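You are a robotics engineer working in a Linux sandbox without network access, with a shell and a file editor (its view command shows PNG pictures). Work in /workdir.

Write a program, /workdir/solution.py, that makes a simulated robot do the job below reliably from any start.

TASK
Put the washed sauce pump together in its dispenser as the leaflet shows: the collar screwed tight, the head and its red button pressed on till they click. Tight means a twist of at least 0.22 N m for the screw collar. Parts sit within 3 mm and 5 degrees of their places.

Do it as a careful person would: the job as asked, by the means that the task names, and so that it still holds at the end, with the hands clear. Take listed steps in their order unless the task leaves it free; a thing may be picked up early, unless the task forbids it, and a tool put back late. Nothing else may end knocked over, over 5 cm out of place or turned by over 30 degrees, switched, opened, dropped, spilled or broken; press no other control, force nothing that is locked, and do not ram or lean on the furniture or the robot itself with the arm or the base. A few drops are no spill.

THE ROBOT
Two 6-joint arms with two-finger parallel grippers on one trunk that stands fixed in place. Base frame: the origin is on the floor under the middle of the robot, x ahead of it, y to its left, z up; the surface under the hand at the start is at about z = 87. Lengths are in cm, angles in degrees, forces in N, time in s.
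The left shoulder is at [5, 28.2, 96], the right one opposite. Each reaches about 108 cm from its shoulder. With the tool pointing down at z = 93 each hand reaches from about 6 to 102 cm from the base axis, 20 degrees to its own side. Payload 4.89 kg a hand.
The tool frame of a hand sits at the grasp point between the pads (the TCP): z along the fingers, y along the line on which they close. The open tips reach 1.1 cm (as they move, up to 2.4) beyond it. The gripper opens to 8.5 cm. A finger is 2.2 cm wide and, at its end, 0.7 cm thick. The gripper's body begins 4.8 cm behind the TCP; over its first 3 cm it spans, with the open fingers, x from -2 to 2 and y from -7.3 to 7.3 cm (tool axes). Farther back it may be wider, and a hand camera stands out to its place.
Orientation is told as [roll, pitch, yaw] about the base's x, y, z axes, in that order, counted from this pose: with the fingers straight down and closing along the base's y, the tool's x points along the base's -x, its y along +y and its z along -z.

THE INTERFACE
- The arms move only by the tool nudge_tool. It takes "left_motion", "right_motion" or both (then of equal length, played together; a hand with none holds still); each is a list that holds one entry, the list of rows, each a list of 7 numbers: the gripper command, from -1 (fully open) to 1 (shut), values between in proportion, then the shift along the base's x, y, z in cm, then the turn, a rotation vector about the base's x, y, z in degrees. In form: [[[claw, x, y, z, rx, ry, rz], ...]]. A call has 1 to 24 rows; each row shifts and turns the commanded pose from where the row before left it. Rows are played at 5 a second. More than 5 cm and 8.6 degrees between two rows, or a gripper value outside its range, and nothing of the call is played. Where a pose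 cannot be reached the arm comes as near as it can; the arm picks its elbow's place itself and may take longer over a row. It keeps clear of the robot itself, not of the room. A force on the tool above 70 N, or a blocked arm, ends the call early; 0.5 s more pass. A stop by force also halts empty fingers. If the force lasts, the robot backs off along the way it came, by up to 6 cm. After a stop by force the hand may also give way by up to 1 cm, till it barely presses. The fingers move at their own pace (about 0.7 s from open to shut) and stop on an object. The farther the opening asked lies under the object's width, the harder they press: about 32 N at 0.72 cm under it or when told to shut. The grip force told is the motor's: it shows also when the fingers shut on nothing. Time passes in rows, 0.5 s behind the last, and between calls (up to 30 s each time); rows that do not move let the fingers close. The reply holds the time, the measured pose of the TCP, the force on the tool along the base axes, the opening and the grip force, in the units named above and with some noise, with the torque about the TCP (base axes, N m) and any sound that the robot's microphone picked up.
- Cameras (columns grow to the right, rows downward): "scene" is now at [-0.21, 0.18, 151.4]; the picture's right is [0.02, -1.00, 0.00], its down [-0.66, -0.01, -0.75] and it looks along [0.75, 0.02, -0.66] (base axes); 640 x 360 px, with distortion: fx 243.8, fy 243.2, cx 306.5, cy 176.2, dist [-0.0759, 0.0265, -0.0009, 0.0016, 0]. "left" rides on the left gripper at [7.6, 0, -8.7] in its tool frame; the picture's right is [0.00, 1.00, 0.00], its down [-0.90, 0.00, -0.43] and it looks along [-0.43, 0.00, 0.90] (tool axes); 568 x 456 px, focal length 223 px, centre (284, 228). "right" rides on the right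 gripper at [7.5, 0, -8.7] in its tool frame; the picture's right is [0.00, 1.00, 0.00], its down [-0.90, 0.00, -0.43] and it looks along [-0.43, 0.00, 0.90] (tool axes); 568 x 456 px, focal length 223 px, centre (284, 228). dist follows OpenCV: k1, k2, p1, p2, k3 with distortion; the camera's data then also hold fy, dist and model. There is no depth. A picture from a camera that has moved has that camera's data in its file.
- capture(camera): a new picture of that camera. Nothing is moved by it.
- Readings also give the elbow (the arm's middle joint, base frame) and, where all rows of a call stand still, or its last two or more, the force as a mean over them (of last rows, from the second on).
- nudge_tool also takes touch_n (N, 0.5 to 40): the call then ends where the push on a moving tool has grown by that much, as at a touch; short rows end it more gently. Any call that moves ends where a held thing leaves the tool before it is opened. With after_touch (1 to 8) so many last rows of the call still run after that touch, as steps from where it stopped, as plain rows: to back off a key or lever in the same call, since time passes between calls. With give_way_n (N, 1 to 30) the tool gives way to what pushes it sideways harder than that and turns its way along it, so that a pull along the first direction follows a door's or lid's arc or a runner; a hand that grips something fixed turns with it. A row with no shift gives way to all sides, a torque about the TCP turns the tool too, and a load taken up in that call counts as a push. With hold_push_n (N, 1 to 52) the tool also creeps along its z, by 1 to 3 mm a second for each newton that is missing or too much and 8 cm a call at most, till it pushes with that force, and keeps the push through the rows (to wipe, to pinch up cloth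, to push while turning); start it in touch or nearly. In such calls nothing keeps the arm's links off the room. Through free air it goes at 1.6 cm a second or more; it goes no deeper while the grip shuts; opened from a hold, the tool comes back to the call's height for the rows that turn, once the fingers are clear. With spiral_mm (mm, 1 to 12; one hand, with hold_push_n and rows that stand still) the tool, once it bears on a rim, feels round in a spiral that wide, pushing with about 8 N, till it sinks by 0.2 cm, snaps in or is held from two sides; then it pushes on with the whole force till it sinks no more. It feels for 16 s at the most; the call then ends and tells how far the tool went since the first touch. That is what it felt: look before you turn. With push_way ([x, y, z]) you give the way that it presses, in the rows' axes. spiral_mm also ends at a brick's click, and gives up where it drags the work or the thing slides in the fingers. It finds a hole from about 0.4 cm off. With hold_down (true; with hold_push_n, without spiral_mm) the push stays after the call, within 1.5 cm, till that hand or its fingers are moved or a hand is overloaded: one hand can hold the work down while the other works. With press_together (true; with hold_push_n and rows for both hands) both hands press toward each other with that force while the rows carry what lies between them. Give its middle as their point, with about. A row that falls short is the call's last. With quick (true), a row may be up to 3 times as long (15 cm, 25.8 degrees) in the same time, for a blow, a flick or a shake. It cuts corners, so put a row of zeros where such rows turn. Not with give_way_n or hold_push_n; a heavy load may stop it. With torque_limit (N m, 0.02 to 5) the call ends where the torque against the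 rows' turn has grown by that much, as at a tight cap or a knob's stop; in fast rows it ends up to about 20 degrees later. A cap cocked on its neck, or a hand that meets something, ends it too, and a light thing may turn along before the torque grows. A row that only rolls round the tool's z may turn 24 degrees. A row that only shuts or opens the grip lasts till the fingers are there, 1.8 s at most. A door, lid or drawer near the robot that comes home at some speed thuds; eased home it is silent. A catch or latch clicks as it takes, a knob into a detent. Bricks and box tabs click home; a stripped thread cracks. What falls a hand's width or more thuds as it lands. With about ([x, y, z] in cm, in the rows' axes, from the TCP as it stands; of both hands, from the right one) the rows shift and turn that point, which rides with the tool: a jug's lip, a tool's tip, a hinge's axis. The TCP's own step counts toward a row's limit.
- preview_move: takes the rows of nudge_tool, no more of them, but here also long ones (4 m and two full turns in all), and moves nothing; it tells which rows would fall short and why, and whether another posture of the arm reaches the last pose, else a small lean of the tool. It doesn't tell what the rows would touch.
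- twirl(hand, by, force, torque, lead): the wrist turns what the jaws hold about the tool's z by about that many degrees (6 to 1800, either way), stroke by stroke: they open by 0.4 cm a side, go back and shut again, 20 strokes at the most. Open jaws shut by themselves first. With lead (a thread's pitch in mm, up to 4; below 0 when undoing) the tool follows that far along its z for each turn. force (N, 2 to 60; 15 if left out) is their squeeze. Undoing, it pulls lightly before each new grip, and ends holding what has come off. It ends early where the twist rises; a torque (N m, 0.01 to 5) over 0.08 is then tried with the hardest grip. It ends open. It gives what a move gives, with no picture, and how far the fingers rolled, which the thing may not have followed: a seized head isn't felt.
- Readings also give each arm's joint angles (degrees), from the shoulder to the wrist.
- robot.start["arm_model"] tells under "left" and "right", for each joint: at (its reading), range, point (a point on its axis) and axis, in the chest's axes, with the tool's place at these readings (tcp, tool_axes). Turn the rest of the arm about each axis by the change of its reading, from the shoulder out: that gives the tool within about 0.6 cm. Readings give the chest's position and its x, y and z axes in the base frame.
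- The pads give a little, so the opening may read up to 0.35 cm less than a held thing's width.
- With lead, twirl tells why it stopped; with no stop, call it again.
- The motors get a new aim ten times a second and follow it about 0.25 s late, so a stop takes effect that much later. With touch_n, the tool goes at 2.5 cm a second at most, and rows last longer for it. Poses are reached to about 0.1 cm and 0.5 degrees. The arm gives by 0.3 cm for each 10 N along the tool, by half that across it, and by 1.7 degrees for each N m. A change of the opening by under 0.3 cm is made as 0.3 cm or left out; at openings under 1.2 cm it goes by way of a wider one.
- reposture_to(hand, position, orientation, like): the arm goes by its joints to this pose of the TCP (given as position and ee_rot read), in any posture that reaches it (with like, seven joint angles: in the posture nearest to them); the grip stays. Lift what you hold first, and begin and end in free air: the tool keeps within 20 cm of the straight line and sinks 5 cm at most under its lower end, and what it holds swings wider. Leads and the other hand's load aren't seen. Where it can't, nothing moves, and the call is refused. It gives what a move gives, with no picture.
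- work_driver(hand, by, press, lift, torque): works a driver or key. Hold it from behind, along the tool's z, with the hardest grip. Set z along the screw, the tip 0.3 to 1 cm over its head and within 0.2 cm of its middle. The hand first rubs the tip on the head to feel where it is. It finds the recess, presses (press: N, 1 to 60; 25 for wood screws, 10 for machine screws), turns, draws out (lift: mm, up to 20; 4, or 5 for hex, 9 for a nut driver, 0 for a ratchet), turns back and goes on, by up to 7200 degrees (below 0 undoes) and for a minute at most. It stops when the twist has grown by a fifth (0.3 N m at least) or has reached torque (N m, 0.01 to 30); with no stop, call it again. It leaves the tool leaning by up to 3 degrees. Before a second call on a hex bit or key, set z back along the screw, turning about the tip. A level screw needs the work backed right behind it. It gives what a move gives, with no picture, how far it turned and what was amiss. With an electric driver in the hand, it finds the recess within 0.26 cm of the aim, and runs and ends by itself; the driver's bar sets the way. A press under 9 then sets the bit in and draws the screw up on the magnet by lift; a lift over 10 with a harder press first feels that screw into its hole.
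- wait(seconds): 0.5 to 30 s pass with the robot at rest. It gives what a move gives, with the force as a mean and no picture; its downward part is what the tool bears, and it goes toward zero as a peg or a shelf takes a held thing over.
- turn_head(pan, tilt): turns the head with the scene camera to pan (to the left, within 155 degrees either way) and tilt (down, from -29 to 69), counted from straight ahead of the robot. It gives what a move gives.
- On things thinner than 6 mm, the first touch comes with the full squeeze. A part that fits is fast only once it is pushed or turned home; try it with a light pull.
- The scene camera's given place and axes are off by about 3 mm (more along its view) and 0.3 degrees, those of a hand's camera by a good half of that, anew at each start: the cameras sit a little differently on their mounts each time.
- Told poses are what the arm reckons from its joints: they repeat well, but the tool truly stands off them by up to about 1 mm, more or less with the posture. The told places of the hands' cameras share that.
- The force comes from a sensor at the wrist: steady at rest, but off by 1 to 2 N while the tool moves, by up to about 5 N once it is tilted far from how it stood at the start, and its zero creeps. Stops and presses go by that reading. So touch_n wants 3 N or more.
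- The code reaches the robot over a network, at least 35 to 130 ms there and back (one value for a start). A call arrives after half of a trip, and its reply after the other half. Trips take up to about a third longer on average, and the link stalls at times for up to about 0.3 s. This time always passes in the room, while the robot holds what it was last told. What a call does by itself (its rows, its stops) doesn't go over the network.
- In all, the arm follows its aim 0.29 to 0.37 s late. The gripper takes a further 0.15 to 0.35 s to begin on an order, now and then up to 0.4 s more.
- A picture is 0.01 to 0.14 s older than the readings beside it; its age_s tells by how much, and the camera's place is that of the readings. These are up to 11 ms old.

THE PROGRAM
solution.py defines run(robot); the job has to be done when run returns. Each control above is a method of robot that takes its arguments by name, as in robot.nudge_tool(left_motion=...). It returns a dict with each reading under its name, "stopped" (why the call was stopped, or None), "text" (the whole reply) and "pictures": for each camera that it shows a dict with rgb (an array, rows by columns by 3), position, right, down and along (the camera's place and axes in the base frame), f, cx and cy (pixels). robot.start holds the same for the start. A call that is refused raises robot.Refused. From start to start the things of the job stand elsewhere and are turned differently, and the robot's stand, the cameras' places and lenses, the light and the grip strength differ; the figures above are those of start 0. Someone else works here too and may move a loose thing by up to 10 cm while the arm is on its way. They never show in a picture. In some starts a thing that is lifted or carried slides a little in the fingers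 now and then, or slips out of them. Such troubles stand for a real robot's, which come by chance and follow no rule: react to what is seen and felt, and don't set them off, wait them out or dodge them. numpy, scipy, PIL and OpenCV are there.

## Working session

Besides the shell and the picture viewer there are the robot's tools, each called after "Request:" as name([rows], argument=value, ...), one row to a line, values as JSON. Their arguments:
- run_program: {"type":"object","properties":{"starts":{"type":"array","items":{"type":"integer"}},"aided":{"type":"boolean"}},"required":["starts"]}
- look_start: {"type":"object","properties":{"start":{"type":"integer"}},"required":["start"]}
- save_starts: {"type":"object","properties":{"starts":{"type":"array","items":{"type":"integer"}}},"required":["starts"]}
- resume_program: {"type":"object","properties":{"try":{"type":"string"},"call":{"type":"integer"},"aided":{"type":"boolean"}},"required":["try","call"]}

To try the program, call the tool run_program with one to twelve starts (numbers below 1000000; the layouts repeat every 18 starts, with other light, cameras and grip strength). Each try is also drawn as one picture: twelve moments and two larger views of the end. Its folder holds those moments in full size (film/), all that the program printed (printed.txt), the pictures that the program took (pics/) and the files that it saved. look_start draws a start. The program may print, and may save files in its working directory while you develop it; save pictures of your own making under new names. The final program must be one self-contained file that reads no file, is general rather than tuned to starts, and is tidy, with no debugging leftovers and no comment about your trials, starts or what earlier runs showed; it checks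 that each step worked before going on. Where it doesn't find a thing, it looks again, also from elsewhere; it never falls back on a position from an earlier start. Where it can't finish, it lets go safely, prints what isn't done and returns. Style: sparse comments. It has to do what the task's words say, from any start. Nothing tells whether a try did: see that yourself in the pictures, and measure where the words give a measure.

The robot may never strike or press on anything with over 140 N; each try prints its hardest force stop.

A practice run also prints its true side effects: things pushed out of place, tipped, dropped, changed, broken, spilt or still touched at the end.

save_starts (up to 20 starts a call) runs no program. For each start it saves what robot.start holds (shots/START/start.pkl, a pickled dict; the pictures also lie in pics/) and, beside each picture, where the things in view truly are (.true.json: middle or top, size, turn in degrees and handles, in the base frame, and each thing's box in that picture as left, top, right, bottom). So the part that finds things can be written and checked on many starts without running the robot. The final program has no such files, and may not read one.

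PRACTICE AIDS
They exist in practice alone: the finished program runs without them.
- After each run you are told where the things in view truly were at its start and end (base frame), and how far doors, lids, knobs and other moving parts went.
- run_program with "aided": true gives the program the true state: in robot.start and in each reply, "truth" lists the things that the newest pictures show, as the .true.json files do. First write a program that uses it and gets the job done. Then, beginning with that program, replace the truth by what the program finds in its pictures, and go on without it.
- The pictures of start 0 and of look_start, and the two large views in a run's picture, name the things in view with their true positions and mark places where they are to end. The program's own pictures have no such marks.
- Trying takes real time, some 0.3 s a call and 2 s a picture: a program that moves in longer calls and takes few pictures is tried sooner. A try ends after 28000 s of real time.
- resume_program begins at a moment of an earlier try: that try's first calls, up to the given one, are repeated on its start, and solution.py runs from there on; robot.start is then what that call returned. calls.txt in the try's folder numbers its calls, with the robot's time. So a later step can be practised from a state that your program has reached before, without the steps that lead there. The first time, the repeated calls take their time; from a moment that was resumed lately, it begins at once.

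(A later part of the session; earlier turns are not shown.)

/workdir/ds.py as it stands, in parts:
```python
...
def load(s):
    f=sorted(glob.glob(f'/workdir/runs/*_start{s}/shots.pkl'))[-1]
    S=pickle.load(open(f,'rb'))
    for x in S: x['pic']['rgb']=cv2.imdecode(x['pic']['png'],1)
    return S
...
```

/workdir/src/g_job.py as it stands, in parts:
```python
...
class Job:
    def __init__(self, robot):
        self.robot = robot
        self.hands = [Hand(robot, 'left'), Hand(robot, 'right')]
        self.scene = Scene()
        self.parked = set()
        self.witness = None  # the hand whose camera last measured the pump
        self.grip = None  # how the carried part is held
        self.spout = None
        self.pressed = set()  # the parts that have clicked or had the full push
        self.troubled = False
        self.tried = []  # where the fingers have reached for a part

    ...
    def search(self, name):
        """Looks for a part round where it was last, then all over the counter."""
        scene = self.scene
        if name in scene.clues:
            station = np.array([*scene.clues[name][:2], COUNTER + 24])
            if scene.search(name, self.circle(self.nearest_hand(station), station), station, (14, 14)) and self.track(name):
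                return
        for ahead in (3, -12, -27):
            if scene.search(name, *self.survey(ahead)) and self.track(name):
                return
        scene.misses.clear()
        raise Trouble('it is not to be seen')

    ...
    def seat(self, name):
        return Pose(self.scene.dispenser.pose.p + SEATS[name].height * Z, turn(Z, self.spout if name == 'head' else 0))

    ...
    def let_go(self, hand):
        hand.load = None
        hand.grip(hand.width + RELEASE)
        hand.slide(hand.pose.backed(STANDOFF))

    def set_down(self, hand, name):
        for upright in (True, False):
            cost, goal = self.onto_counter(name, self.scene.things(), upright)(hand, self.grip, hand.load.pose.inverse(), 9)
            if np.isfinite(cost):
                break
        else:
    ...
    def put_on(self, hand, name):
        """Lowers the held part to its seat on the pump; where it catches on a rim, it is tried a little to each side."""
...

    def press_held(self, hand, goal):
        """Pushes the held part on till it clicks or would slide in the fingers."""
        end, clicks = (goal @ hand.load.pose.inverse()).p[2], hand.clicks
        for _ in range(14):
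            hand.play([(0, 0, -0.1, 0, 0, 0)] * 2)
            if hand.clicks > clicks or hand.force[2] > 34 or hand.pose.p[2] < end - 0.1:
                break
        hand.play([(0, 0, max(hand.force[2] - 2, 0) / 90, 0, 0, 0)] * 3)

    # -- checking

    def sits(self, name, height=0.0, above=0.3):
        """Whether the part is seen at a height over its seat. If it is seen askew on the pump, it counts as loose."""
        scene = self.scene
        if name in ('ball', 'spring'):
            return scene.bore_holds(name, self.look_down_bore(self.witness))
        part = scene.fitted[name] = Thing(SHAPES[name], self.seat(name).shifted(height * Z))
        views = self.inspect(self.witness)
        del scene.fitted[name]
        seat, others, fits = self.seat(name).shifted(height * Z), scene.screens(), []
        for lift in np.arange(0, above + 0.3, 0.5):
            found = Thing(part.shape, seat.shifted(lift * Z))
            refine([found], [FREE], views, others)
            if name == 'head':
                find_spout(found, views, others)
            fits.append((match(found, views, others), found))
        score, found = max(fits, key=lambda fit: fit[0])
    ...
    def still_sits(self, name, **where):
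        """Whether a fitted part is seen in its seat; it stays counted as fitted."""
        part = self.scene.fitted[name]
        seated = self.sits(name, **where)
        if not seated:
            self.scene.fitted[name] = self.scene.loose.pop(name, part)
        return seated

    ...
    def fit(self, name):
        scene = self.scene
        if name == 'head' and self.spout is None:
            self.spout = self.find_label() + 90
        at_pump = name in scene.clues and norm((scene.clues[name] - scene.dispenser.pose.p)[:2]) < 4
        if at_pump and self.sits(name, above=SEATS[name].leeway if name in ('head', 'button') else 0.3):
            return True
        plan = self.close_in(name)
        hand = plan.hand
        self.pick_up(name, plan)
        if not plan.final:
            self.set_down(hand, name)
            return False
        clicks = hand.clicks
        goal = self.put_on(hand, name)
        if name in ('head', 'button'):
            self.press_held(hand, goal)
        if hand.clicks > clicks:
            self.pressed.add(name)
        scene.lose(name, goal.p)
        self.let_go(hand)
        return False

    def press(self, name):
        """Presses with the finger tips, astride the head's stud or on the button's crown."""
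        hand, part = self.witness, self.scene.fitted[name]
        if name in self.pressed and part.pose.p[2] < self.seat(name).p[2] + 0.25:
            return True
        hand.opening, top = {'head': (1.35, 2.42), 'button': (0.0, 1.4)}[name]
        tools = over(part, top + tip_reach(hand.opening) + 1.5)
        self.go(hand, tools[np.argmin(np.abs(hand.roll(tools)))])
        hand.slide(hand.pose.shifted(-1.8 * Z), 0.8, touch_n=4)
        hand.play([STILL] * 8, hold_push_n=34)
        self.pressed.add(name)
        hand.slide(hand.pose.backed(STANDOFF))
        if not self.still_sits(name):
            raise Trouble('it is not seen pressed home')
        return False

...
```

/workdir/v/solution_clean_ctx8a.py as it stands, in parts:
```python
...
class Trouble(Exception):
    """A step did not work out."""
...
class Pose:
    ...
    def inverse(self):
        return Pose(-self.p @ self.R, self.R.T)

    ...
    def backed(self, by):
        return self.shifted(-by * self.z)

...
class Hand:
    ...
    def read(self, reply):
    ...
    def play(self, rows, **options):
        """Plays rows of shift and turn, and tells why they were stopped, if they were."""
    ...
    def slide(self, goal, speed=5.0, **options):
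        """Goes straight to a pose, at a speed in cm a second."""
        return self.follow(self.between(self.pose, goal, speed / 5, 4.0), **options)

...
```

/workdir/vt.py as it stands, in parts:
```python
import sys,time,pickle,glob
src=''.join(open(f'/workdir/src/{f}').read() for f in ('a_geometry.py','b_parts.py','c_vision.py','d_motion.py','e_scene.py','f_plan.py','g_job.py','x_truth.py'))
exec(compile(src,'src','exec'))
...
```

Request:
resume_program(try="037_start257", call=417, aided=true)

```text
start 257: the program ran to its end; ended at 1098 s after 7 calls; force stops 0; side effects: pump button is still touched; picture: runs/045_start257/film.png
truly, at the start (base frame, cm): neck gasket middle [71.5, 5.5, 88.7], turned -90.0 degrees; pump barrel middle [77.7, 2.9, 92.7], turned -99.0 degrees; valve ball middle [63.3, 14.5, 88.6], turned -42.0 degrees; return spring middle [59.7, 5.8, 88.0], turned -90.0 degrees; pump plunger middle [80.0, -24.5, 92.5], turned -90.0 degrees; guide bush middle [89.8, -7.6, 87.9], turned -78.0 degrees; portion ring middle [66.4, -34.9, 88.4], turned -177.0 degrees; screw collar middle [68.4, -28.6, 90.1], turned 82.0 degrees; pump head middle [80.0, -33.7, 89.7], turned -90.0 degrees; push button middle [62.6, -0.9, 88.5], turned -119.0 degrees; sauce dispenser middle [71.0, -10.5, 93.4], turned -90.0 degrees; sauce pump parts board middle [74.0, -10.5, 88.6], turned -90.0 degrees
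truly, at the end (base frame, cm): portion ring middle [71.0, -10.5, 102.9], turned -152.0 degrees; screw collar middle [71.0, -10.6, 100.0], turned 89.0 degrees; pump head middle [71.0, -13.2, 107.5], turned -89.0 degrees; push button middle [71.0, -10.6, 109.1], turned -110.0 degrees; sauce dispenser middle [71.0, -10.6, 93.4], turned -90.0 degrees; sauce pump parts board middle [74.0, -10.5, 88.6], turned -90.0 degrees; sauce pump leaflet middle [102.3, -2.5, 100.3], turned -88.0 degrees; sanitiser spray trigger middle [91.8, -43.7, 109.5], turned to -0.0 degrees (shut 0.0, open 20.0); steel scourer middle [100.0, -27.5, 89.1]
truly, parts that move: sanitiser spray trigger turns from 0 (shut) to 20 (open) degrees: -0 at the start, -0 to -0 on the way, -0 at the end
start [70.92, -10.55, 112.07] [0.2, -1.0, 8.9] [-0.7, -0.1, 33.2] 0.0 None []
34 [70.95, -10.52, 112.07] [0.1, -1.0, 8.9] [-0.5, -0.5, 32.8] 0.0 None []
34 [70.93, -10.55, 112.07] [0.2, -1.0, 8.9] [-0.5, -0.5, 32.8] 0.0 None []
42 [70.9, -10.59, 112.05] [0.2, -1.3, 8.9] [-0.3, -0.1, 41.9] 0.0 None []
50 [70.91, -10.53, 111.94] [0.2, -1.5, 8.9] [-1.0, -0.3, 48.6] 0.0 None []
[('pump head', [71.1, -13.2, 107.3], 1), ('push button', [71.0, -10.6, 109.0], 1)]
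up [70.98, -10.54, 112.1] [0.1, -0.3, 8.9] [0.2, -0.4, 15.8] 0.0 None []
[('pump head', [71.0, -13.2, 107.5], 1), ('push button', [71.0, -10.6, 109.1], 0)]
```

```bash
cd /workdir; for d in runs/*/; do if [ -f $d/log.txt ]; then awk -v d=$d '/^==/{s=$2" "$3} /snap/{ if (s !~ /^fit/) print d, s, $0}' $d/log.txt; fi; done | cut -c1-220 | head -30; echo ---; grep -l "press " runs/*/log.txt | wc -l; for d in runs/*/; do if [ -f $d/log.txt ]; then awk -v d=$d '/^==/{s=$2" "$3} /[> ]press [lr] /{ print d, s, $0}' $d/log.txt; fi; done | cut -c1-200 | head -60; grep -l -i snap runs/*/printed.txt | head -30
```

```text
runs/025_start106/ press head       571 t1294 _run_code>press r [ 65.78  -5.45 110.63] [-1. -0. 79.] w 1.39 F [-0.6  1.6 34.1] Tz 0.0  ['heard: snap']
runs/025_start107/ press head       415 t954 _run_code>press r [ 60.94  -0.76 110.69] [-1. -0. 90.] w 1.4 F [-0.5 -0.3 32.8] Tz 0.0  ['heard: snap']
runs/025_start111/ press head       456 t1080 _run_code>press r [ 55.76  -0.3  110.74] [-1. -1. 83.] w 1.39 F [ 0.2 -0.5 34.5] Tz 0.0  ['heard: snap']
runs/026_start116/ press button       572 t1364 _run_code>press r [ 55.96  -0.47 111.95] [ 0. -0. -7.] w 0.0 F [-0.3 -0.8 32.7] Tz -0.02  ['heard: snap']
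---
90
runs/025_start106/ press head       570 t1291 _run_code>press r [ 65.84  -5.48 111.28] [-0.  0. 79.] w 1.36 F [0.1 1.8 0.8] Tz 0.0 TOUCH 
runs/025_start106/ press head       571 t1294 _run_code>press r [ 65.78  -5.45 110.63] [-1. -0. 79.] w 1.39 F [-0.6  1.6 34.1] Tz 0.0  ['heard: snap']
runs/025_start106/ press head       572 t1295 _run_code>press r [ 65.73  -5.52 113.39] [-0.  0. 79.] w 1.36 F [-0.1  1.2 -0.4] Tz -0.01  
runs/025_start106/ press button       631 t1432 _run_code>press l [ 65.95  -5.44 112.28] [-0.  0.  7.] w 0.0 F [ 1.  -0.7  1.8] Tz 0.03 TOUCH 
runs/025_start106/ press button       632 t1434 _run_code>press l [ 65.85  -5.45 112.16] [-1. -1.  7.] w 0.0 F [ 1.1 -0.9 35.1] Tz 0.03  
runs/025_start106/ press button       633 t1436 _run_code>press l [ 65.81  -5.36 114.89] [0. 0. 7.] w 0.0 F [ 0.6 -0.7  0.9] Tz 0.01  
runs/025_start107/ press head       414 t952 _run_code>press r [ 60.91  -0.81 111.34] [-0.  0. 90.] w 1.4 F [0.1 0.1 1.6] Tz 0.01 TOUCH 
runs/025_start107/ press head       415 t954 _run_code>press r [ 60.94  -0.76 110.69] [-1. -0. 90.] w 1.4 F [-0.5 -0.3 32.8] Tz 0.0  ['heard: snap']
runs/025_start107/ press head       416 t956 _run_code>press r [ 60.87  -0.83 113.5 ] [-0.  0. 90.] w 1.4 F [ 0.4  0.2 -0.1] Tz 0.0  
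runs/025_start107/ press button       487 t1115 _run_code>press l [ 60.95  -0.46 112.21] [  0.  -0. -10.] w 0.0 F [ 0.  -0.5  4.2] Tz -0.02  
runs/025_start107/ press button       488 t1117 _run_code>press l [ 60.94  -0.51 112.16] [ -0.  -1. -10.] w 0.0 F [-0.9  0.4 33.9] Tz -0.01  
runs/025_start107/ press button       489 t1119 _run_code>press l [ 60.84  -0.48 114.94] [  0.  -0. -10.] w 0.0 F [-0.4 -0.8  0.3] Tz -0.04  
runs/025_start111/ press head       455 t1078 _run_code>press r [ 55.78  -0.32 111.39] [ 0.  0. 83.] w 1.35 F [-0.3 -0.5  4.1] Tz 0.0  
runs/025_start111/ press head       456 t1080 _run_code>press r [ 55.76  -0.3  110.74] [-1. -1. 83.] w 1.39 F [ 0.2 -0.5 34.5] Tz 0.0  ['heard: snap']
runs/025_start111/ press head       457 t1082 _run_code>press r [ 55.67  -0.35 113.59] [-0.  0. 83.] w 1.35 F [ 0.  -0.5 -0.6] Tz -0.04  
runs/025_start111/ press button       513 t1215 _run_code>press l [ 55.81  -0.46 112.3 ] [ 0. -0.  3.] w 0.0 F [-0.5 -0.1  1. ] Tz 0.0 TOUCH 
runs/025_start111/ press button       514 t1217 _run_code>press l [ 55.78  -0.43 112.22] [-0. -1.  3.] w 0.0 F [-1.6  0.2 33.4] Tz 0.0  
runs/025_start111/ press button       515 t1219 _run_code>press l [ 55.69  -0.41 115.04] [0. 0. 3.] w 0.0 F [-0.5 -0.4 -0.9] Tz -0.02  
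runs/026_start116/ press button       571 t1361 _run_code>press r [ 56.03  -0.5  112.2 ] [-0.  0. -7.] w 0.0 F [-0.6 -0.6  1.9] Tz 0.0 TOUCH 
runs/026_start116/ press button       572 t1364 _run_code>press r [ 55.96  -0.47 111.95] [ 0. -0. -7.] w 0.0 F [-0.3 -0.8 32.7] Tz -0.02  ['heard: snap']
runs/026_start116/ press button       573 t1365 _run_code>press r [ 55.89  -0.51 114.83] [-0.  0. -7.] w 0.0 F [-0.5 -0.4  0.1] Tz -0.01  
runs/012_start9/printed.txt
runs/019_start9/printed.txt
runs/044_start257/printed.txt
```

```bash
cd /workdir; cat > solution.py <<'EOF'
import numpy as np
def show(tag, r):
    print(tag, r['right_position'], r['right_ee_rot'], r['right_contact_force'], r['right_gripper_width'], r['stopped'], [l for l in r['text'].splitlines() if 'heard' in l])
    return r
def truth(robot):
    r = robot.capture(camera='right')
    print([(t['name'], t['centre'], t['tilt']) for t in r['truth'] if t['name'] in ('push button', 'pump head')])
def run(robot):
    r = show('start', robot.start)
    def to(p, claw, n=10, **k):
        d = (np.array(p) - r['right_position']) / n
        return robot.nudge_tool(right_motion=[[[claw, *map(float, d), 0, 0, 0]] * n + [[claw, 0, 0, 0, 0, 0, 0]] * 2], **k)
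    op = 1 - 2 * 4.6 / 8.5
    r = show('open', to([71.05, -10.55, 114.8], op))
    r = show('down', to([71.05, -10.55, 111.25], op, 16))
    r = show('shut', robot.nudge_tool(right_motion=[[[1, 0, 0, 0, 0, 0, 0]] * 3]))
    truth(robot)
    for i in range(10):
        r = show(i, robot.nudge_tool(right_motion=[[[1, 0, 0, -0.1, 0, 0, 0]] * 2]))
        if 'heard' in r['text'] or r['right_contact_force'][2] > 34: break
    truth(robot)
    f = r['right_contact_force'][2]
    r = show('ease', robot.nudge_tool(right_motion=[[[1, 0, 0, max(f - 2, 0) / 90, 0, 0, 0]] * 3]))
    for i in range(6):
        r = show(f'pull{i}', robot.nudge_tool(right_motion=[[[1, 0, 0, 0.08, 0, 0, 0]] * 1 + [[1, 0, 0, 0, 0, 0, 0]] * 2]))
        if r['right_contact_force'][2] < -7: break
    truth(robot)
EOF
```

```text
(no output)
```

Request:
resume_program(try="037_start257", call=418, aided=true)

```text
start 257: the program ran to its end; ended at 1118 s after 23 calls; force stops 0; side effects: pump button is still touched; picture: runs/046_start257/film.png
truly, at the start (base frame, cm): neck gasket middle [71.5, 5.5, 88.7], turned -90.0 degrees; pump barrel middle [77.7, 2.9, 92.7], turned -99.0 degrees; valve ball middle [63.3, 14.5, 88.6], turned -42.0 degrees; return spring middle [59.7, 5.8, 88.0], turned -90.0 degrees; pump plunger middle [80.0, -24.5, 92.5], turned -90.0 degrees; guide bush middle [89.8, -7.6, 87.9], turned -78.0 degrees; portion ring middle [66.4, -34.9, 88.4], turned -177.0 degrees; screw collar middle [68.4, -28.6, 90.1], turned 82.0 degrees; pump head middle [80.0, -33.7, 89.7], turned -90.0 degrees; push button middle [62.6, -0.9, 88.5], turned -119.0 degrees; sauce dispenser middle [71.0, -10.5, 93.4], turned -90.0 degrees; sauce pump parts board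 middle [74.0, -10.5, 88.6], turned -90.0 degrees
truly, at the end (base frame, cm): portion ring middle [71.0, -10.5, 102.9], turned -152.0 degrees; screw collar middle [71.0, -10.5, 100.0], turned 89.0 degrees; pump head middle [71.0, -13.2, 107.5], turned -89.0 degrees; push button middle [70.9, -10.6, 109.1], turned -110.0 degrees; sauce dispenser middle [71.0, -10.5, 93.4], turned -90.0 degrees; sauce pump parts board middle [74.0, -10.5, 88.6], turned -90.0 degrees; sauce pump leaflet middle [102.3, -2.5, 100.3], turned -88.0 degrees; sanitiser spray trigger middle [91.8, -43.7, 109.5], turned to -0.0 degrees (shut 0.0, open 20.0); steel scourer middle [100.0, -27.5, 89.1]
truly, parts that move: sanitiser spray trigger turns from 0 (shut) to 20 (open) degrees: -0 at the start, -0 to -0 on the way, -0 at the end; detergent pump head slides from 0 (shut) to 18 (open) mm: -0 at the start, -0 to -0 on the way, -0 at the end
start [70.84, -10.62, 114.82] [0.4, 0.0, 8.9] [-0.3, -0.4, -0.3] 0.0 None []
open [71.04, -10.58, 114.83] [0.1, 0.1, 8.9] [0.0, -0.1, 0.3] 4.64 None []
down [71.05, -10.58, 111.33] [0.1, 0.1, 8.9] [0.1, -0.6, 0.7] 4.64 None []
shut [71.05, -10.58, 111.35] [0.1, 0.1, 8.9] [-0.1, -0.5, 1.2] 2.97 None []
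[('pump head', [71.0, -13.3, 107.5], 0), ('push button', [70.9, -10.6, 109.2], 0)]
0 [71.05, -10.57, 111.34] [0.1, 0.0, 8.9] [-0.6, -0.3, 5.2] 2.97 None []
1 [71.04, -10.57, 111.34] [0.1, 0.0, 8.9] [-0.2, -0.3, 8.8] 2.97 None []
2 [71.03, -10.57, 111.34] [0.1, -0.1, 8.9] [-0.3, -0.7, 12.8] 2.97 None []
3 [71.02, -10.56, 111.33] [0.1, -0.3, 8.9] [0.0, -0.5, 16.4] 2.97 None []
4 [71.0, -10.56, 111.32] [0.1, -0.4, 8.9] [0.2, -0.3, 20.6] 2.97 None []
5 [70.97, -10.52, 111.29] [0.1, -0.5, 8.9] [-0.1, -0.4, 24.5] 2.97 None []
6 [70.99, -10.51, 111.28] [0.1, -0.6, 8.9] [0.2, -0.6, 28.3] 2.97 None []
7 [70.97, -10.5, 111.28] [0.1, -0.6, 8.9] [-0.2, -0.6, 30.3] 2.97 None []
8 [70.98, -10.49, 111.27] [0.1, -0.7, 8.9] [0.2, -0.6, 32.4] 2.97 None []
9 [70.98, -10.48, 111.26] [0.1, -0.8, 8.9] [0.2, -0.6, 36.8] 2.97 None []
[('pump head', [71.0, -13.2, 107.4], 1), ('push button', [70.9, -10.6, 109.1], 1)]
ease [71.01, -10.48, 111.29] [0.1, -0.3, 8.9] [-0.5, -0.1, 16.4] 2.97 None []
pull0 [71.01, -10.48, 111.29] [0.1, -0.3, 8.9] [-0.3, -0.4, 14.7] 2.97 None []
pull1 [71.01, -10.49, 111.3] [0.1, -0.2, 8.9] [0.0, -0.1, 12.3] 2.97 None []
pull2 [71.01, -10.49, 111.3] [0.1, -0.2, 8.9] [-0.1, -0.2, 12.7] 2.97 None []
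pull3 [71.02, -10.49, 111.3] [0.1, -0.2, 8.9] [-0.1, -0.4, 10.6] 2.97 None []
pull4 [71.02, -10.49, 111.3] [0.1, -0.1, 8.9] [0.0, -0.4, 8.6] 2.97 None []
pull5 [71.03, -10.52, 111.32] [0.1, -0.1, 8.9] [-0.4, -0.2, 6.7] 2.97 None []
[('pump head', [71.0, -13.2, 107.5], 0), ('push button', [70.9, -10.6, 109.1], 0)]
```

```bash
cd /workdir; cat > /tmp/head.py <<'EOF'
import numpy as np
def show(tag, r):
    print(tag, r['right_position'], r['right_ee_rot'], r['right_contact_force'], r['right_gripper_width'], r['stopped'] and r['stopped'][:30], [l for l in r['text'].splitlines() if 'heard' in l])
    return r
def truth(robot):
    r = robot.capture(camera='right')
    print([(t['name'], t['centre'], t['tilt']) for t in r['truth'] if t['name'] in ('push button', 'pump head')])
def take(robot):
    r = robot.start
    def to(p, claw, n=10, **k):
        d = (np.array(p) - r['right_position']) / n
        return robot.nudge_tool(right_motion=[[[claw, *map(float, d), 0, 0, 0]] * n + [[claw, 0, 0, 0, 0, 0, 0]] * 2], **k)
    op = 1 - 2 * 4.6 / 8.5
    r = to([71.05, -10.55, 114.8], op)
    r = to([71.05, -10.55, 111.25], op, 16)
    return show('shut', robot.nudge_tool(right_motion=[[[1, 0, 0, 0, 0, 0, 0]] * 3]))
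def mv(robot, tag, d, n=2, **k):
    return show(tag, robot.nudge_tool(right_motion=[[[1, *[x / n for x in d], 0, 0, 0]] * n], **k))
EOF
cp /tmp/head.py solution.py; cat >> solution.py <<'EOF'
def run(robot):
    take(robot)
    r = mv(robot, 'press', (0, 0, -0.9), 6)
    for d in ((0.2, 0, 0), (-0.2, 0.2, 0), (-0.2, -0.2, 0), (0.2, -0.2, 0), (0, 0.2, 0)):
        r = mv(robot, d, d, 3)
        if 'heard' in r['text']: return truth(robot)
    r = mv(robot, 'ease', (0, 0, 0.9), 6)
    for lift in (0.3, 1.0):
        r = mv(robot, f'lift {lift}', (0, 0, lift), 6)
        truth(robot)
        r = mv(robot, 'down', (0, 0, -lift), 10)
        for i in range(3):
            r = mv(robot, 'press', (0, 0, -0.3), 3)
            if 'heard' in r['text']: return truth(robot)
        r = mv(robot, 'ease', (0, 0, 0.9), 6)
    truth(robot)
EOF
```

```text
(no output)
```

Request:
resume_program(try="037_start257", call=418, aided=true)

```text
start 257: the program ran to its end; ended at 1129 s after 25 calls; force stops 0; side effects: pump button is still touched; picture: runs/047_start257/film.png
truly, at the start (base frame, cm): neck gasket middle [71.5, 5.5, 88.7], turned -90.0 degrees; pump barrel middle [77.7, 2.9, 92.7], turned -99.0 degrees; valve ball middle [63.3, 14.5, 88.6], turned -42.0 degrees; return spring middle [59.7, 5.8, 88.0], turned -90.0 degrees; pump plunger middle [80.0, -24.5, 92.5], turned -90.0 degrees; guide bush middle [89.8, -7.6, 87.9], turned -78.0 degrees; portion ring middle [66.4, -34.9, 88.4], turned -177.0 degrees; screw collar middle [68.4, -28.6, 90.1], turned 82.0 degrees; pump head middle [80.0, -33.7, 89.7], turned -90.0 degrees; push button middle [62.6, -0.9, 88.5], turned -119.0 degrees; sauce dispenser middle [71.0, -10.5, 93.4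], turned -90.0 degrees; sauce pump parts board middle [74.0, -10.5, 88.6], turned -90.0 degrees
truly, at the end (base frame, cm): portion ring middle [71.0, -10.6, 102.9], turned -152.0 degrees; screw collar middle [71.0, -10.6, 100.0], turned 89.0 degrees; pump head middle [71.0, -13.2, 107.5], turned -89.0 degrees; push button middle [71.0, -10.6, 109.2], turned -110.0 degrees; sauce dispenser middle [71.0, -10.6, 93.4], turned -90.0 degrees; sauce pump parts board middle [74.0, -10.5, 88.6], turned -90.0 degrees; sauce pump leaflet middle [102.3, -2.5, 100.3], turned -88.0 degrees; sanitiser spray trigger middle [91.8, -43.7, 109.5], turned to -0.0 degrees (shut 0.0, open 20.0); steel scourer middle [100.0, -27.5, 89.1]
truly, parts that move: sanitiser spray trigger turns from 0 (shut) to 20 (open) degrees: -0 at the start, -0 to -0 on the way, -0 at the end; detergent pump head slides from 0 (shut) to 18 (open) mm: -0 at the start, -0 to -0 on the way, -0 at the end
shut [71.05, -10.58, 111.35] [0.1, 0.1, 8.9] [-0.1, -0.5, 1.2] 2.97 None []
press [71.01, -10.56, 111.33] [0.1, -0.3, 8.9] [-0.2, -0.2, 19.0] 2.97 None []
(0.2, 0, 0) [71.2, -10.54, 111.29] [0.2, -0.1, 8.9] [-2.2, -0.7, 17.4] 2.97 None []
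(-0.2, 0.2, 0) [71.07, -10.42, 111.32] [-0.1, -0.4, 8.9] [-0.2, -1.6, 17.8] 2.97 None []
(-0.2, -0.2, 0) [70.9, -10.54, 111.29] [0.2, -0.5, 8.9] [0.9, -0.7, 18.3] 2.97 None []
(0.2, -0.2, 0) [70.99, -10.68, 111.29] [0.3, -0.3, 8.9] [-0.7, 0.9, 18.3] 2.97 None []
(0, 0.2, 0) [71.0, -10.58, 111.29] [0.1, -0.3, 8.9] [-0.5, -0.4, 18.4] 2.97 None []
ease [71.02, -10.57, 111.31] [0.1, 0.1, 8.9] [0.3, -0.3, 0.6] 2.97 None []
lift 0.3 [71.05, -10.56, 111.57] [0.1, 0.1, 8.9] [0.1, 0.1, -0.6] 2.97 None []
[('pump head', [71.0, -13.3, 107.7], 0), ('push button', [70.9, -10.6, 109.4], 0)]
down [71.03, -10.56, 111.33] [0.1, 0.1, 8.9] [0.0, -0.4, -0.2] 2.97 None []
press [71.03, -10.55, 111.32] [0.1, 0.0, 8.9] [0.0, -0.5, 6.4] 2.97 None []
press [71.01, -10.55, 111.32] [0.1, -0.1, 8.9] [0.1, -0.5, 12.3] 2.97 None []
press [70.99, -10.54, 111.31] [0.1, -0.3, 8.9] [0.4, -0.4, 18.3] 2.97 None []
ease [71.04, -10.53, 111.33] [0.1, 0.1, 8.9] [0.4, -0.4, 1.0] 2.97 None []
lift 1.0 [71.06, -10.52, 112.26] [0.1, 0.1, 8.9] [0.1, -0.9, -4.0] 2.97 None []
[('pump head', [71.0, -13.2, 108.4], 0), ('push button', [70.9, -10.6, 110.1], 0)]
down [71.06, -10.53, 111.36] [0.1, 0.1, 8.9] [0.3, -0.2, -0.2] 2.97 None []
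press [71.05, -10.52, 111.33] [0.1, 0.0, 8.9] [0.2, -0.2, 5.9] 2.97 None []
press [71.05, -10.52, 111.33] [0.1, -0.1, 8.9] [0.0, -0.2, 10.1] 2.97 None []
press [71.04, -10.5, 111.32] [0.1, -0.3, 8.9] [-0.2, -0.1, 16.1] 2.97 None []
ease [71.07, -10.5, 111.33] [0.1, 0.0, 8.9] [0.1, -0.2, 0.8] 2.97 None []
[('pump head', [71.0, -13.2, 107.5], 0), ('push button', [71.0, -10.6, 109.2], 0)]
```

```bash
cd /workdir; cp /tmp/head.py solution.py; cat >> solution.py <<'EOF'
def run(robot):
    show('start', robot.start)
EOF
```

```text
(no output)
```

Request:
resume_program(try="037_start257", call=406)

```text
start 257: the program ran to its end; ended at 1056 s after 0 calls; force stops 0; side effects: pump button is still touched; picture: runs/048_start257/film.png
truly, at the start (base frame, cm): neck gasket middle [71.5, 5.5, 88.7], turned -90.0 degrees; pump barrel middle [77.7, 2.9, 92.7], turned -99.0 degrees; valve ball middle [63.3, 14.5, 88.6], turned -42.0 degrees; return spring middle [59.7, 5.8, 88.0], turned -90.0 degrees; pump plunger middle [80.0, -24.5, 92.5], turned -90.0 degrees; guide bush middle [89.8, -7.6, 87.9], turned -78.0 degrees; portion ring middle [66.4, -34.9, 88.4], turned -177.0 degrees; screw collar middle [68.4, -28.6, 90.1], turned 82.0 degrees; pump head middle [80.0, -33.7, 89.7], turned -90.0 degrees; push button middle [62.6, -0.9, 88.5], turned -119.0 degrees; sauce dispenser middle [71.0, -10.5, 93.4], turned -90.0 degrees; sauce pump parts board middle [74.0, -10.5, 88.6], turned -90.0 degrees
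truly, at the end (base frame, cm): portion ring middle [71.0, -10.5, 102.9], turned -152.0 degrees; screw collar middle [71.0, -10.6, 100.0], turned 89.0 degrees; pump head middle [71.0, -13.3, 107.5], turned -89.0 degrees; push button middle [70.9, -10.6, 109.1], turned -110.0 degrees; sauce dispenser middle [71.0, -10.6, 93.4], turned -90.0 degrees; sauce pump parts board middle [74.0, -10.5, 88.6], turned -90.0 degrees; sauce pump leaflet middle [102.3, -2.5, 100.3], turned -88.0 degrees; sanitiser spray trigger middle [91.8, -43.7, 109.5], turned to -0.0 degrees (shut 0.0, open 20.0); steel scourer middle [100.0, -27.5, 89.1]
truly, parts that move: sanitiser spray trigger turns from 0 (shut) to 20 (open) degrees: -0 at the start, -0 to -0 on the way, -0 at the end
start [71.07, -10.55, 111.45] [0.2, 0.2, 14.9] [0.7, -0.1, 4.1] 2.97 None []
```

Request:
resume_program(try="037_start257", call=407)

```text
start 257: the program ran to its end; ended at 1057 s after 0 calls; force stops 0; side effects: none; picture: runs/049_start257/film.png
truly, at the start (base frame, cm): neck gasket middle [71.5, 5.5, 88.7], turned -90.0 degrees; pump barrel middle [77.7, 2.9, 92.7], turned -99.0 degrees; valve ball middle [63.3, 14.5, 88.6], turned -42.0 degrees; return spring middle [59.7, 5.8, 88.0], turned -90.0 degrees; pump plunger middle [80.0, -24.5, 92.5], turned -90.0 degrees; guide bush middle [89.8, -7.6, 87.9], turned -78.0 degrees; portion ring middle [66.4, -34.9, 88.4], turned -177.0 degrees; screw collar middle [68.4, -28.6, 90.1], turned 82.0 degrees; pump head middle [80.0, -33.7, 89.7], turned -90.0 degrees; push button middle [62.6, -0.9, 88.5], turned -119.0 degrees; sauce dispenser middle [71.0, -10.5, 93.4], turned -90.0 degrees; sauce pump parts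 board middle [74.0, -10.5, 88.6], turned -90.0 degrees
truly, at the end (base frame, cm): portion ring middle [71.0, -10.5, 102.9], turned -152.0 degrees; screw collar middle [71.0, -10.6, 100.0], turned 89.0 degrees; pump head middle [71.0, -13.2, 107.5], turned -89.0 degrees; push button middle [70.9, -10.6, 109.2], turned -110.0 degrees; sauce dispenser middle [71.0, -10.6, 93.4], turned -90.0 degrees; sauce pump parts board middle [74.0, -10.5, 88.6], turned -90.0 degrees; sauce pump leaflet middle [102.3, -2.5, 100.3], turned -88.0 degrees; sanitiser spray trigger middle [91.8, -43.7, 109.5], turned to -0.0 degrees (shut 0.0, open 20.0); steel scourer middle [100.0, -27.5, 89.1]
truly, parts that move: sanitiser spray trigger turns from 0 (shut) to 20 (open) degrees: -0 at the start, -0 to -0 on the way, -0 at the end
start [71.11, -10.55, 111.25] [0.4, 0.7, 14.9] [-0.1, -0.1, 0.9] 3.83 None ['heard: snap']
```

```bash
cd /workdir; cp -r src v/src_ctx8a; cat ed.py; python3 - <<'EOF'
from ed import *
f='g_job.py'
import os
os.chdir('/workdir')
s=open('src/g_job.py').read()
def rep(a,b):
    global s
    assert s.count(a)==1,(a,s.count(a))
    s=s.replace(a,b)
rep("""        self.pressed = set()  # the parts that have clicked or had the full push
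""","""        self.clicks_before = {}  # how many clicks had been heard when a part's turn came
""")
rep('''        """Pushes the held part on till it clicks or would slide in the fingers."""
        end, clicks = (goal @ hand.load.pose.inverse()).p[2], hand.clicks
        for _ in range(14):
            hand.play([(0, 0, -0.1, 0, 0, 0)] * 2)
            if hand.clicks > clicks or hand.force[2] > 34 or hand.pose.p[2] < end - 0.1:
                break
        hand.play([(0, 0, max(hand.force[2] - 2, 0) / 90, 0, 0, 0)] * 3)
''','''        """Pushes the held part on till it clicks or slides in the fingers, and eases off."""
        end = (goal @ hand.load.pose.inverse()).p[2]
        for _ in range(14):
            if self.clicked(name) or hand.force[2] > 34 or hand.pose.p[2] < end - 0.5:
                break
            hand.play([(0, 0, -0.1, 0, 0, 0)] * 2)
        for _ in range(2):
            hand.play([(0, 0, max(hand.force[2] - 2, 0) / 90, 0, 0, 0)] * 3)
''')
rep("def press_held(self, hand, goal):","def press_held(self, hand, name, goal):")
rep("""    # -- checking

""","""    # -- checking

    @property
    def clicks(self):
        return sum(hand.clicks for hand in self.hands)

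    def clicked(self, name):
        return self.clicks > self.clicks_before[name]

""")
rep("""        scene = self.scene
        if name == 'head' and self.spout is None:
""","""        scene = self.scene
        self.clicks_before.setdefault(name, self.clicks)
        if name == 'head' and self.spout is None:
""")
rep("""        clicks = hand.clicks
        goal = self.put_on(hand, name)
        if name in ('head', 'button'):
            self.press_held(hand, goal)
        if hand.clicks > clicks:
            self.pressed.add(name)
""","""        goal = self.put_on(hand, name)
        if name in ('head', 'button'):
            self.press_held(hand, name, goal)
""")
rep("""        if name in self.pressed and part.pose.p[2] < self.seat(name).p[2] + 0.25:
""","""        if self.clicked(name) and part.pose.p[2] < self.seat(name).p[2] + 0.3:
""")
rep("""        self.pressed.add(name)
        hand.slide(hand.pose.backed(STANDOFF))
        if not self.still_sits(name):
            raise Trouble('it is not seen pressed home')
        return False
""","""        hand.slide(hand.pose.backed(STANDOFF))
        if not self.still_sits(name):
            raise Trouble('it is not seen pressed home')
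        if not self.clicked(name):
            raise Trouble('it has not clicked')
        return True
""")
open('src/g_job.py','w').write(s)
EOF
grep -n "pressed\|clicks" src/[a-g]_*.py; cat src/x_res.py src/x_fault.py src/x_cfg.py
```

```text
def sub(f,a,b):
    f='/workdir/src/'+f; s=open(f).read(); assert s.count(a)==1,(f,s.count(a),a); open(f,'w').write(s.replace(a,b))
def swap(f,start,end,new):
    f='/workdir/src/'+f; s=open(f).read(); assert s.count(start)==1,(f,start); i=s.index(start); j=s.index(end,i+len(start)) if end else len(s)
    open(f,'w').write(s[:i]+new+s[j:])
src/d_motion.py:42:        self.clicks = 0
src/d_motion.py:53:        self.clicks += 'snap' in heard or 'click' in heard
src/g_job.py:45:        self.clicks_before = {}  # how many clicks had been heard when a part's turn came
src/g_job.py:351:        """Pushes the held part on till it clicks or slides in the fingers, and eases off."""
src/g_job.py:363:    def clicks(self):
src/g_job.py:364:        return sum(hand.clicks for hand in self.hands)
src/g_job.py:367:        return self.clicks > self.clicks_before[name]
src/g_job.py:418:        self.clicks_before.setdefault(name, self.clicks)
src/g_job.py:449:            raise Trouble('it is not seen pressed home')


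def run(robot):
    spy = Spy(robot); job = DevJob(spy); sc = job.scene
    D = pickle.loads(b'\x80\x04\x95P\n\x00\x00\x00\x00\x00\x00}\x94(\x8c\x05mount\x94]\x94(\x8c\x16numpy._core.multiarray\x94\x8c\x0c_reconstruct\x94\x93\x94\x8c\x05numpy\x94\x8c\x07ndarray\x94\x93\x94K\x00\x85\x94C\x01b\x94\x87\x94R\x94(K\x01K\x03\x85\x94h\x06\x8c\x05dtype\x94\x93\x94\x8c\x02f8\x94\x89\x88\x87\x94R\x94(K\x03\x8c\x01<\x94NNNJ\xff\xff\xff\xffJ\xff\xff\xff\xffK\x00t\x94b\x89C\x18>]\xa4\xc1\xcf\x8f\xa3?.$\x19\xf0&\xe3\x9a\xbf\\\xd1\xcf\xf91\x02\x9a?\x94t\x94bh\x05h\x08K\x00\x85\x94h\n\x87\x94R\x94(K\x01K\x03K\x03\x86\x94h\x12\x89CH9\x99\x8cG\xf4\xff\xef?\xb3\xb7\xcd\xb6:\xf4j\xbf\nI\xd7\xed\xa9mC?\x91\x03\xd7\x9f\x1e\xf6j?\xb1Bs3\xf2\xff\xef?W\x1c\x01\xf5S\xffX\xbf*\r0\x13\x85CC\xbf\xb9\xae\xff\x10z\x07Y?B\xed\xc30\xfd\xff\xef?\x94t\x94b\x86\x94h\x05h\x08K\x00\x85\x94h\n\x87\x94R\x94(K\x01K\x03\x85\x94h\x12\x89C\x18\x1d }qo\x05\xa4?\xb0RE\xee\x1f\xec&\xbfI\xea4>\xa7#\xb9?\x94t\x94bh\x05h\x08K\x00\x85\x94h\n\x87\x94R\x94(K\x01K\x03K\x03\x86\x94h\x12\x89CH\xad\x06\x94C\xe5\xff\xef?\xdf\xc5+\x1e\x8d\xf0q\xbf\xb9\x16N\x9b\xee\x95d?Ej\xd6_Z\xf0q?\x82<_\xe1\xeb\xff\xef?\x85\xa7\xbf\x99A)\x15?Gq\xbey\x9f\x96d\xbf\xd5o\xc7\x92\x9eF\x12\xbfM%+_\xf9\xff\xef?\x94t\x94b\x86\x94e\x8c\x03fix\x94]\x94(h\x05h\x08K\x00\x85\x94h\n\x87\x94R\x94(K\x01K\x03\x85\x94h\x12\x89C\x18\x1ao\x04\xd2]\x07L@\x89\x02\xf9|O\xea\x11@\xb5\xc6\xe9\x89.\xf3U@\x94t\x94bh\x05h\x08K\x00\x85\x94h\n\x87\x94R\x94(K\x01K\x03K\x03\x86\x94h\x12\x89CH\xc4\x98\xef\xfa\xff\xff\xef?\x90\x04%\xd2\x15\xdc!?\x0c\x84\x1c\xd7\\\x1f\xf2>\x81t4\xfa\x0b\xdc!\xbf\xd7.\xd6\xf9\xff\xff\xef?\n`9W\x86`\x11\xbf\xefyS\x86\xc9!\xf2\xbeHtZ\xdf]`\x11?\xf4\x82\xbd\xfe\xff\xff\xef?\x94t\x94b\x86\x94h\x05h\x08K\x00\x85\x94h\n\x87\x94R\x94(K\x01K\x03\x85\x94h\x12\x89C\x18L\xa6\xcc\xf6\x99\x02L@h\x10\x15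 \xee\x04\x12@\xf8\xff,\xd8\xf6\xf2U@\x94t\x94bh\x05h\x08K\x00\x85\x94h\n\x87\x94R\x94(K\x01K\x03K\x03\x86\x94h\x12\x89CH\xb6\xb8\x10\x97\xc0\xff\xef?,\xce\xd9\x12\xf0\xd9\x7f\xbf\tR\xe2#\x99v\x08\xbf\xcf8\xb4\x99\xee\xd9\x7f?Q\xbe\x04\x94\xc0\xff\xef?\'\x82\x15\xa1\xb8\x95\x1e\xbf\xe1$L\x06.\xf0\x08?\xd5\xe8\x05\x87"}\x1e?@\xf4\xc2\xfb\xff\xff\xef?\x94t\x94b\x86\x94h\x05h\x08K\x00\x85\x94h\n\x87\x94R\x94(K\x01K\x03\x85\x94h\x12\x89C\x18\xb1V\x95\xe9e\xc7R@\xaa\x07\xf7\x9d\x15a,@\x7f\x82\xbefI\xc0U@\x94t\x94bh\x05h\x08K\x00\x85\x94h\n\x87\x94R\x94(K\x01K\x03K\x03\x86\x94h\x12\x89CH5\xe0aw\x1e\xf3\xef?\xfe\x9c\x03\xe3f\xb3\xac\xbfQ~G$\x02q\xe2>\x19\x03;\xe0f\xb3\xac?f-\x1cw\x1e\xf3\xef?\xd5\x18Y\xaaj\x98\x01?\xc5\xe1\x16i\x96[\xe6\xbe4\xdbWj,O\x01\xbfnI\xad\xff\xff\xff\xef?\x94t\x94b\x86\x94e\x8c\x05loose\x94}\x94(\x8c\x04bush\x94h\x05h\x08K\x00\x85\x94h\n\x87\x94R\x94(K\x01K\x03\x85\x94h\x12\x89C\x18\xa4\xf2\x1b\xb9\x07sQ@x8\xd3d,e\xff?\xbd\x8dH\xdf>\xf3U@\x94t\x94bh\x05h\x08K\x00\x85\x94h\n\x87\x94R\x94(K\x01K\x03K\x03\x86\x94h\x12\x89CH\x8c\xf1\tQ%\xff\xef?\x8a\x1c\x02\x8c;\x93\x8d\xbf\xaf~\xfb\x8f\xf3\xce\xa9>\xb4x\x1e\x8c;\x93\x8d?\xf2\xaa\x08Q%\xff\xef?=\xb4\x94\xd7\xc8O\xd2\xbe\xd8\xd3\xdf]\xb1\xb0\xa7\xbe\xcdg\xa5\xd98[\xd2>D\xa6\xfe\xff\xff\xff\xef?\x94t\x94b\x86\x94\x8c\x04ring\x94h\x05h\x08K\x00\x85\x94h\n\x87\x94R\x94(K\x01K\x03\x85\x94h\x12\x89C\x18\x83\x18\x1e\x98\x0f@O@g\xae\x9d\xf8eD=\xc0S\xf7\x1a= \xc0U@\x94t\x94bh\x05h\x08K\x00\x85\x94h\n\x87\x94R\x94(K\x01K\x03K\x03\x86\x94h\x12\x89CH\x1d\x8e\x8f\xf7\xf6^\xef?\x8d\xac\xe6\'AA\xc9?\xd6\x95\x0fI\xe4\x0b\xbf\xbe}\xda\xe7\'AA\xc9\xbfN\xa8\x8f\xf7\xf6^\xef?\x12L\x8e\xc6v\xbc\xb1\xbeb\x86\xa8\xc2\xcd\xef\xba>0S6\xfd[\x83\xb7>\x1b\xb0\xff\xff\xff\xff\xef?\x94t\x94b\x86\x94\x8c\x06button\x94h\x05h\x08K\x00\x85\x94h\n\x87\x94R\x94(K\x01K\x03\x85\x94h\x12\x89C\x18.j\x14.\xedqH@\x8eo\x0f0\xdc\x1b1@Kg\xa0W8\xf3U@\x94t\x94bh\x05h\x08K\x00\x85\x94h\n\x87\x94R\x94(K\x01K\x03K\x03\x86\x94h\x12\x89CH\x98\x1b\xd6\xb0\xc0\xf5\xee?\xdaq\x186\x18/\xd0\xbffmm\xdc^}\x99>\xbei\x186\x18/\xd0?V\x1d\xd6\xb0\xc0\xf5\xee?\xc0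)\xac\x8bE\xeb\x95>\xb0:\xc3\xbe<4\x9e\xbe\tN\xab\x1d\x9a\x85\x8d\xbe\x93\xfb\xff\xff\xff\xff\xef?\x94t\x94b\x86\x94\x8c\x07plunger\x94h\x05h\x08K\x00\x85\x94h\n\x87\x94R\x94(K\x01K\x03\x85\x94h\x12\x89C\x18g\t\x1bS\x92?P@\xfd\xcb\xb4\x8d\x9d*#\xc0\xban\x97vT\xf3U@\x94t\x94bh\x05h\x08K\x00\x85\x94h\n\x87\x94R\x94(K\x01K\x03K\x03\x86\x94h\x12\x89CHe$z\xe8\xec\xc7\xef?b\xf6\xd0\x93\xe1\xe6\xbd\xbfI|\x0f\xbb\x17\x86\x0b?\x0fm\xf1\x94\xe1\xe6\xbd?oU4\xe9\xec\xc7\xef?\xf4wbp\xabY\xc0\xbe1\x89\x0e0N7\x0b\xbf\xe1lK\xdaN\xeb\xe0>\\YB\xff\xff\xff\xef?\x94t\x94b\x86\x94\x8c\x06collar\x94h\x05h\x08K\x00\x85\x94h\n\x87\x94R\x94(K\x01K\x03\x85\x94h\x12\x89C\x18\xff\xb2\xb9Ju\x13M@6\xa3\xe0\x08\x16*0\xc0\x1c\xd5\xcdn\x93\xf3U@\x94t\x94bh\x05h\x08K\x00\x85\x94h\n\x87\x94R\x94(K\x01K\x03K\x03\x86\x94h\x12\x89CH\xb1#\x86\xe3\x9a\x12\xdc?\x8b\xe0\x9d,\xdd\xc1\xec\xbf\x8f\x01S\xfei%\xf4\xben\x85\xb4,\xdd\xc1\xec?\xd4\x02\x9d\xe3\x9a\x12\xdc?\xe7*$\xcdM\x82\x81\xbeE.v\xa9c\xeb\xe1>\xe1\xbd8rm\x0b\xf2\xbe\xd1\xa1\xe6\xff\xff\xff\xef?\x94t\x94b\x86\x94\x8c\x06barrel\x94h\x05h\x08K\x00\x85\x94h\n\x87\x94R\x94(K\x01K\x03\x85\x94h\x12\x89C\x18]\x0f\x0cA\x88@P@\x9au\x8bq\xaf{4@\xaf\xa6Y\x8c\x05\xf4U@\x94t\x94bh\x05h\x08K\x00\x85\x94h\n\x87\x94R\x94(K\x01K\x03K\x03\x86\x94h\x12\x89CH\xd7\xe3\x01i\xb3\x94\xe0?\xf6\xcd\xb1%\x86^\xeb\xbf\x8eK\xf5\x86I\x9a\x0c?B\xbfN&\x86^\xeb?F\x0e\x87i\xb3\x94\xe0?\xb2\x10^\xa6\xd98\xd2>{\xe5\xd0\x15\xc8\xc4\x00\xbf\x8d2\xb9\xec\x87H\x07?\xb1,2\xff\xff\xff\xef?\x94t\x94b\x86\x94\x8c\x04head\x94h\x05h\x08K\x00\x85\x94h\n\x87\x94R\x94(K\x01K\x03\x85\x94h\x12\x89C\x18\xa2/\x88\x8d\xe6\xc6G@?\xednqI.+\xc0\xf8\xdc\xaf\xe9\x1c\xf3U@\x94t\x94bh\x05h\x08K\x00\x85\x94h\n\x87\x94R\x94(K\x01K\x03K\x03\x86\x94h\x12\x89CH\xe0\xd2\x1a}\xb0\xc5\xbb?K\x96b\xbb\xa6\xcf\xef\xbfz\xdc\x01\xc5Z?\xd7\xbehMd\xba\xa6\xcf\xef?P\xb1\xb0}\xb0\xc5\xbb?{`^d\xa6\xcd\x0f\xbf\x8c\xcc\xf2}M\xee\x0f?\xb9\xadu\xc9\x0b\xf7\xb1>\xaf\x06\x01\xff\xff\xff\xef?\x94t\x94b\x86\x94\x8c\x06spring\x94h\x05h\x08K\x00\x85\x94h\n\x87\x94R\x94(K\x01K\x03\x85\x94h\x12\x89C\x18Em\xd8\xf0\x93qQ@\x9b\x90\xc7\x0b\x83\xca1@\xb3\x97\x98\xe71\xf3U@\x94t\x94bh\x05h\x08K\x00\x85\x94h\n\x87\x94R\x94(K\x01K\x03K\x03\x86\x94h\x12\x89CHW\xf8\xe3\xce>{\xee?\xf9\xdd\xbe4F{\xd3?\xdf\xb9\xac\xed\xbdR\xdc\xbe\xb3\xa9\xc94F{\xd3\xbf\xdd\x14\xe3\xce>{\xee?e=\x80O\x91u\xd8\xbe\xfdz\xab\xc4\xa3\x88\xd3>j\xbfn\x9c\x8a\xeb\xdf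>\x8a\x87\xfa\xff\xff\xff\xef?\x94t\x94b\x86\x94\x8c\x04ball\x94h\x05h\x08K\x00\x85\x94h\n\x87\x94R\x94(K\x01K\x03\x85\x94h\x12\x89C\x18\xe6\x15\xfc\x7f3\x8bN@\xeb\xe6\rYj\xc8=@\xb0\x18l,~\xf1U@\x94t\x94bh\x05h\x08K\x00\x85\x94h\n\x87\x94R\x94(K\x01K\x03K\x03\x86\x94h\x12\x89CHH\x92\xb8\x9e\xa5\xff\xef?\x92[\xa1\x08s\x03\x83\xbfP/\x88D\xc8\xc1r>\xd5X\xa1\x08s\x03\x83?]\x92\xb8\x9e\xa5\xff\xef?E1\xe7|j\rQ>\xb3|\xd2\x18\xb5\xcbr\xbe\xf4\x8eW\r\xe9ZP\xbe\xe7\xff\xff\xff\xff\xff\xef?\x94t\x94b\x86\x94u\x8c\x06fitted\x94}\x94\x8c\x06gasket\x94h\x05h\x08K\x00\x85\x94h\n\x87\x94R\x94(K\x01K\x03\x85\x94h\x12\x89C\x18\x92\xe4\xbd\x8d\x18\x05L@W\x15\xba\xa4j\t\x12@\x9a \x81<\x80\xa6X@\x94t\x94bh\x05h\x08K\x00\x85\x94h\n\x87\x94R\x94(K\x01K\x03K\x03\x86\x94h\x12\x89CHBZI:\xec\xe4\xef?\xf2\xaa4\x0c~M\xb4?9bT\x14\xf4\x07\x92\xbf\xb5:\x02$\x0cF\xb4\xbf\xad\xe5\x87\xed\x10\xe6\xef?Y\xdfhv\xac\xe9|?\x8eHv\xa7\x17\x8c\x92?\xf1\x82\x8f\n\xfd\x1aw\xbf\xfb\x11\x8c\x99\x86\xfe\xef?\x94t\x94b\x86\x94su.')
    for h, m in zip(job.hands, D['mount']): h.mount = Pose(*m); h.opening = h.width
    for t, p in zip((sc.board, sc.dispenser, sc.sheet), D['fix']): t.pose = Pose(*p)
    sc.loose = {n: Thing(SHAPES[n], Pose(*p)) for n, p in D['loose'].items()}
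    sc.fitted = {n: Thing(SHAPES[n], Pose(*p)) for n, p in D['fitted'].items()}
    job.witness = job.hands['left' == 'right']; job.parked = {job.hands['left' == 'left']}
    try:
        exec('h=job.hands[0]; h.opening=2.5; R=h.pose.R\nfor r in (0.12,0.22,0.3):\n  for a in range(0,360,72):\n    p=np.array([55.93,4.52,0])+r*heading(np.array(a+r*100.))\n    h.slide(Pose([*h.pose.p[:2],111.1],R),2); h.slide(Pose(p+111.1*Z,R),1,rest=1); out=[]\n    for push in (4,10,10):\n        s=h.slide(Pose(p+109.8*Z,R),0.5,touch_n=push); out.append(round(float(h.pose.p[2]),2))\n        if not s: break\n    print(r,a,out,h.force,h.torque)', dict(globals(), job=job, sc=sc, robot=spy))
    finally:
        pickle.dump(spy.shots, open('dev.pkl', 'wb'))


class FaultJob(DevJob):
    def __init__(self, robot):
        super().__init__(robot)
        self.rng = np.random.default_rng([SEED, int(abs(robot.start['left_position'][0]) * 1000 + abs(robot.start['right_position'][1]) * 77)])
        self.drops = {n for n in SEATS if self.rng.random() < P_DROP.get(n, P_DROP['*'])}
        self.skews = {n for n in SEATS if self.rng.random() < P_SKEW and n != 'ball'}
        self.no_press = self.rng.random() < P_PRESS
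        self.yaw_off = self.rng.choice([-1, 1]) * self.rng.uniform(5, 15) * (self.rng.random() < P_PRESS)
        log('FAULTS', self.drops, self.skews, self.no_press, self.yaw_off)

    def travel(self, hand, pose):
        if hand.load and self.now in self.drops:
            self.drops.discard(self.now)
            poses = hand.route(pose, self.scene.things())
            k = int(self.rng.integers(0, len(poses)))
            if k > 18:
                hand.follow(poses[:k - 10]); poses = poses[k - 10:]; k = 10
            poses = poses[:k + 3]
            claw = lambda w: float(np.clip(1 - 2 * w / OPEN, -1, 1))
            rows = [[claw(hand.opening if i < k else hand.width + 0.8), *map(float, b.p - a.p), *map(float, turn_vector(b.R @ a.R.T))]
                    for i, (a, b) in enumerate(zip([hand.pose] + poses, poses))]
            rows.append([claw(hand.width + 0.8)] + [0.0] * 6)
            hand.read(self.robot.nudge_tool(**{hand.side + '_motion': [rows]}))
            brief('DROP', self.now, 'call', self.robot.calls, (hand.pose.p - self.scene.dispenser.pose.p).round())
            hand.grip(hand.opening)
        super().travel(hand, pose)

    def line_up(self, hand, name):
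        entry, goal = super().line_up(hand, name)
        if name in self.skews:
            self.skews.discard(name)
            off = self.rng.uniform(0.25, 0.45) * heading(self.rng.uniform(0, 360))
            log('SKEW', name, off)
            hand.load.pose = hand.load.pose.shifted(off @ hand.pose.R)
        if name == 'head' and self.yaw_off:
            entry, goal = [p @ Pose(R=turn(Z, self.yaw_off)) for p in (entry, goal)]
        return entry, goal

    def press_held(self, hand, goal):
        if not self.no_press:
            return super().press_held(hand, goal)
        for _ in range(14):
            hand.play([(0, 0, -0.1, 0, 0, 0)] * 2)
            if hand.force[2] > (11 if self.now == 'head' else 3):
                break
        hand.play([(0, 0, max(hand.force[2] - 2, 0) / 90, 0, 0, 0)] * 3)


DevJob = FaultJob


class CockJob(FaultJob):
    cocked = False

    def still_sits(self, name, **where):
        seated = super().still_sits(name, **where)
        if name == 'collar' and P_COCK and not self.cocked:
            self.cocked = True
            return False
        return seated


DevJob = CockJob


SEED = 3
P_DROP = {'*': 0.0}
P_SKEW = 0.0
P_PRESS = 0.0
P_COCK = 1
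```

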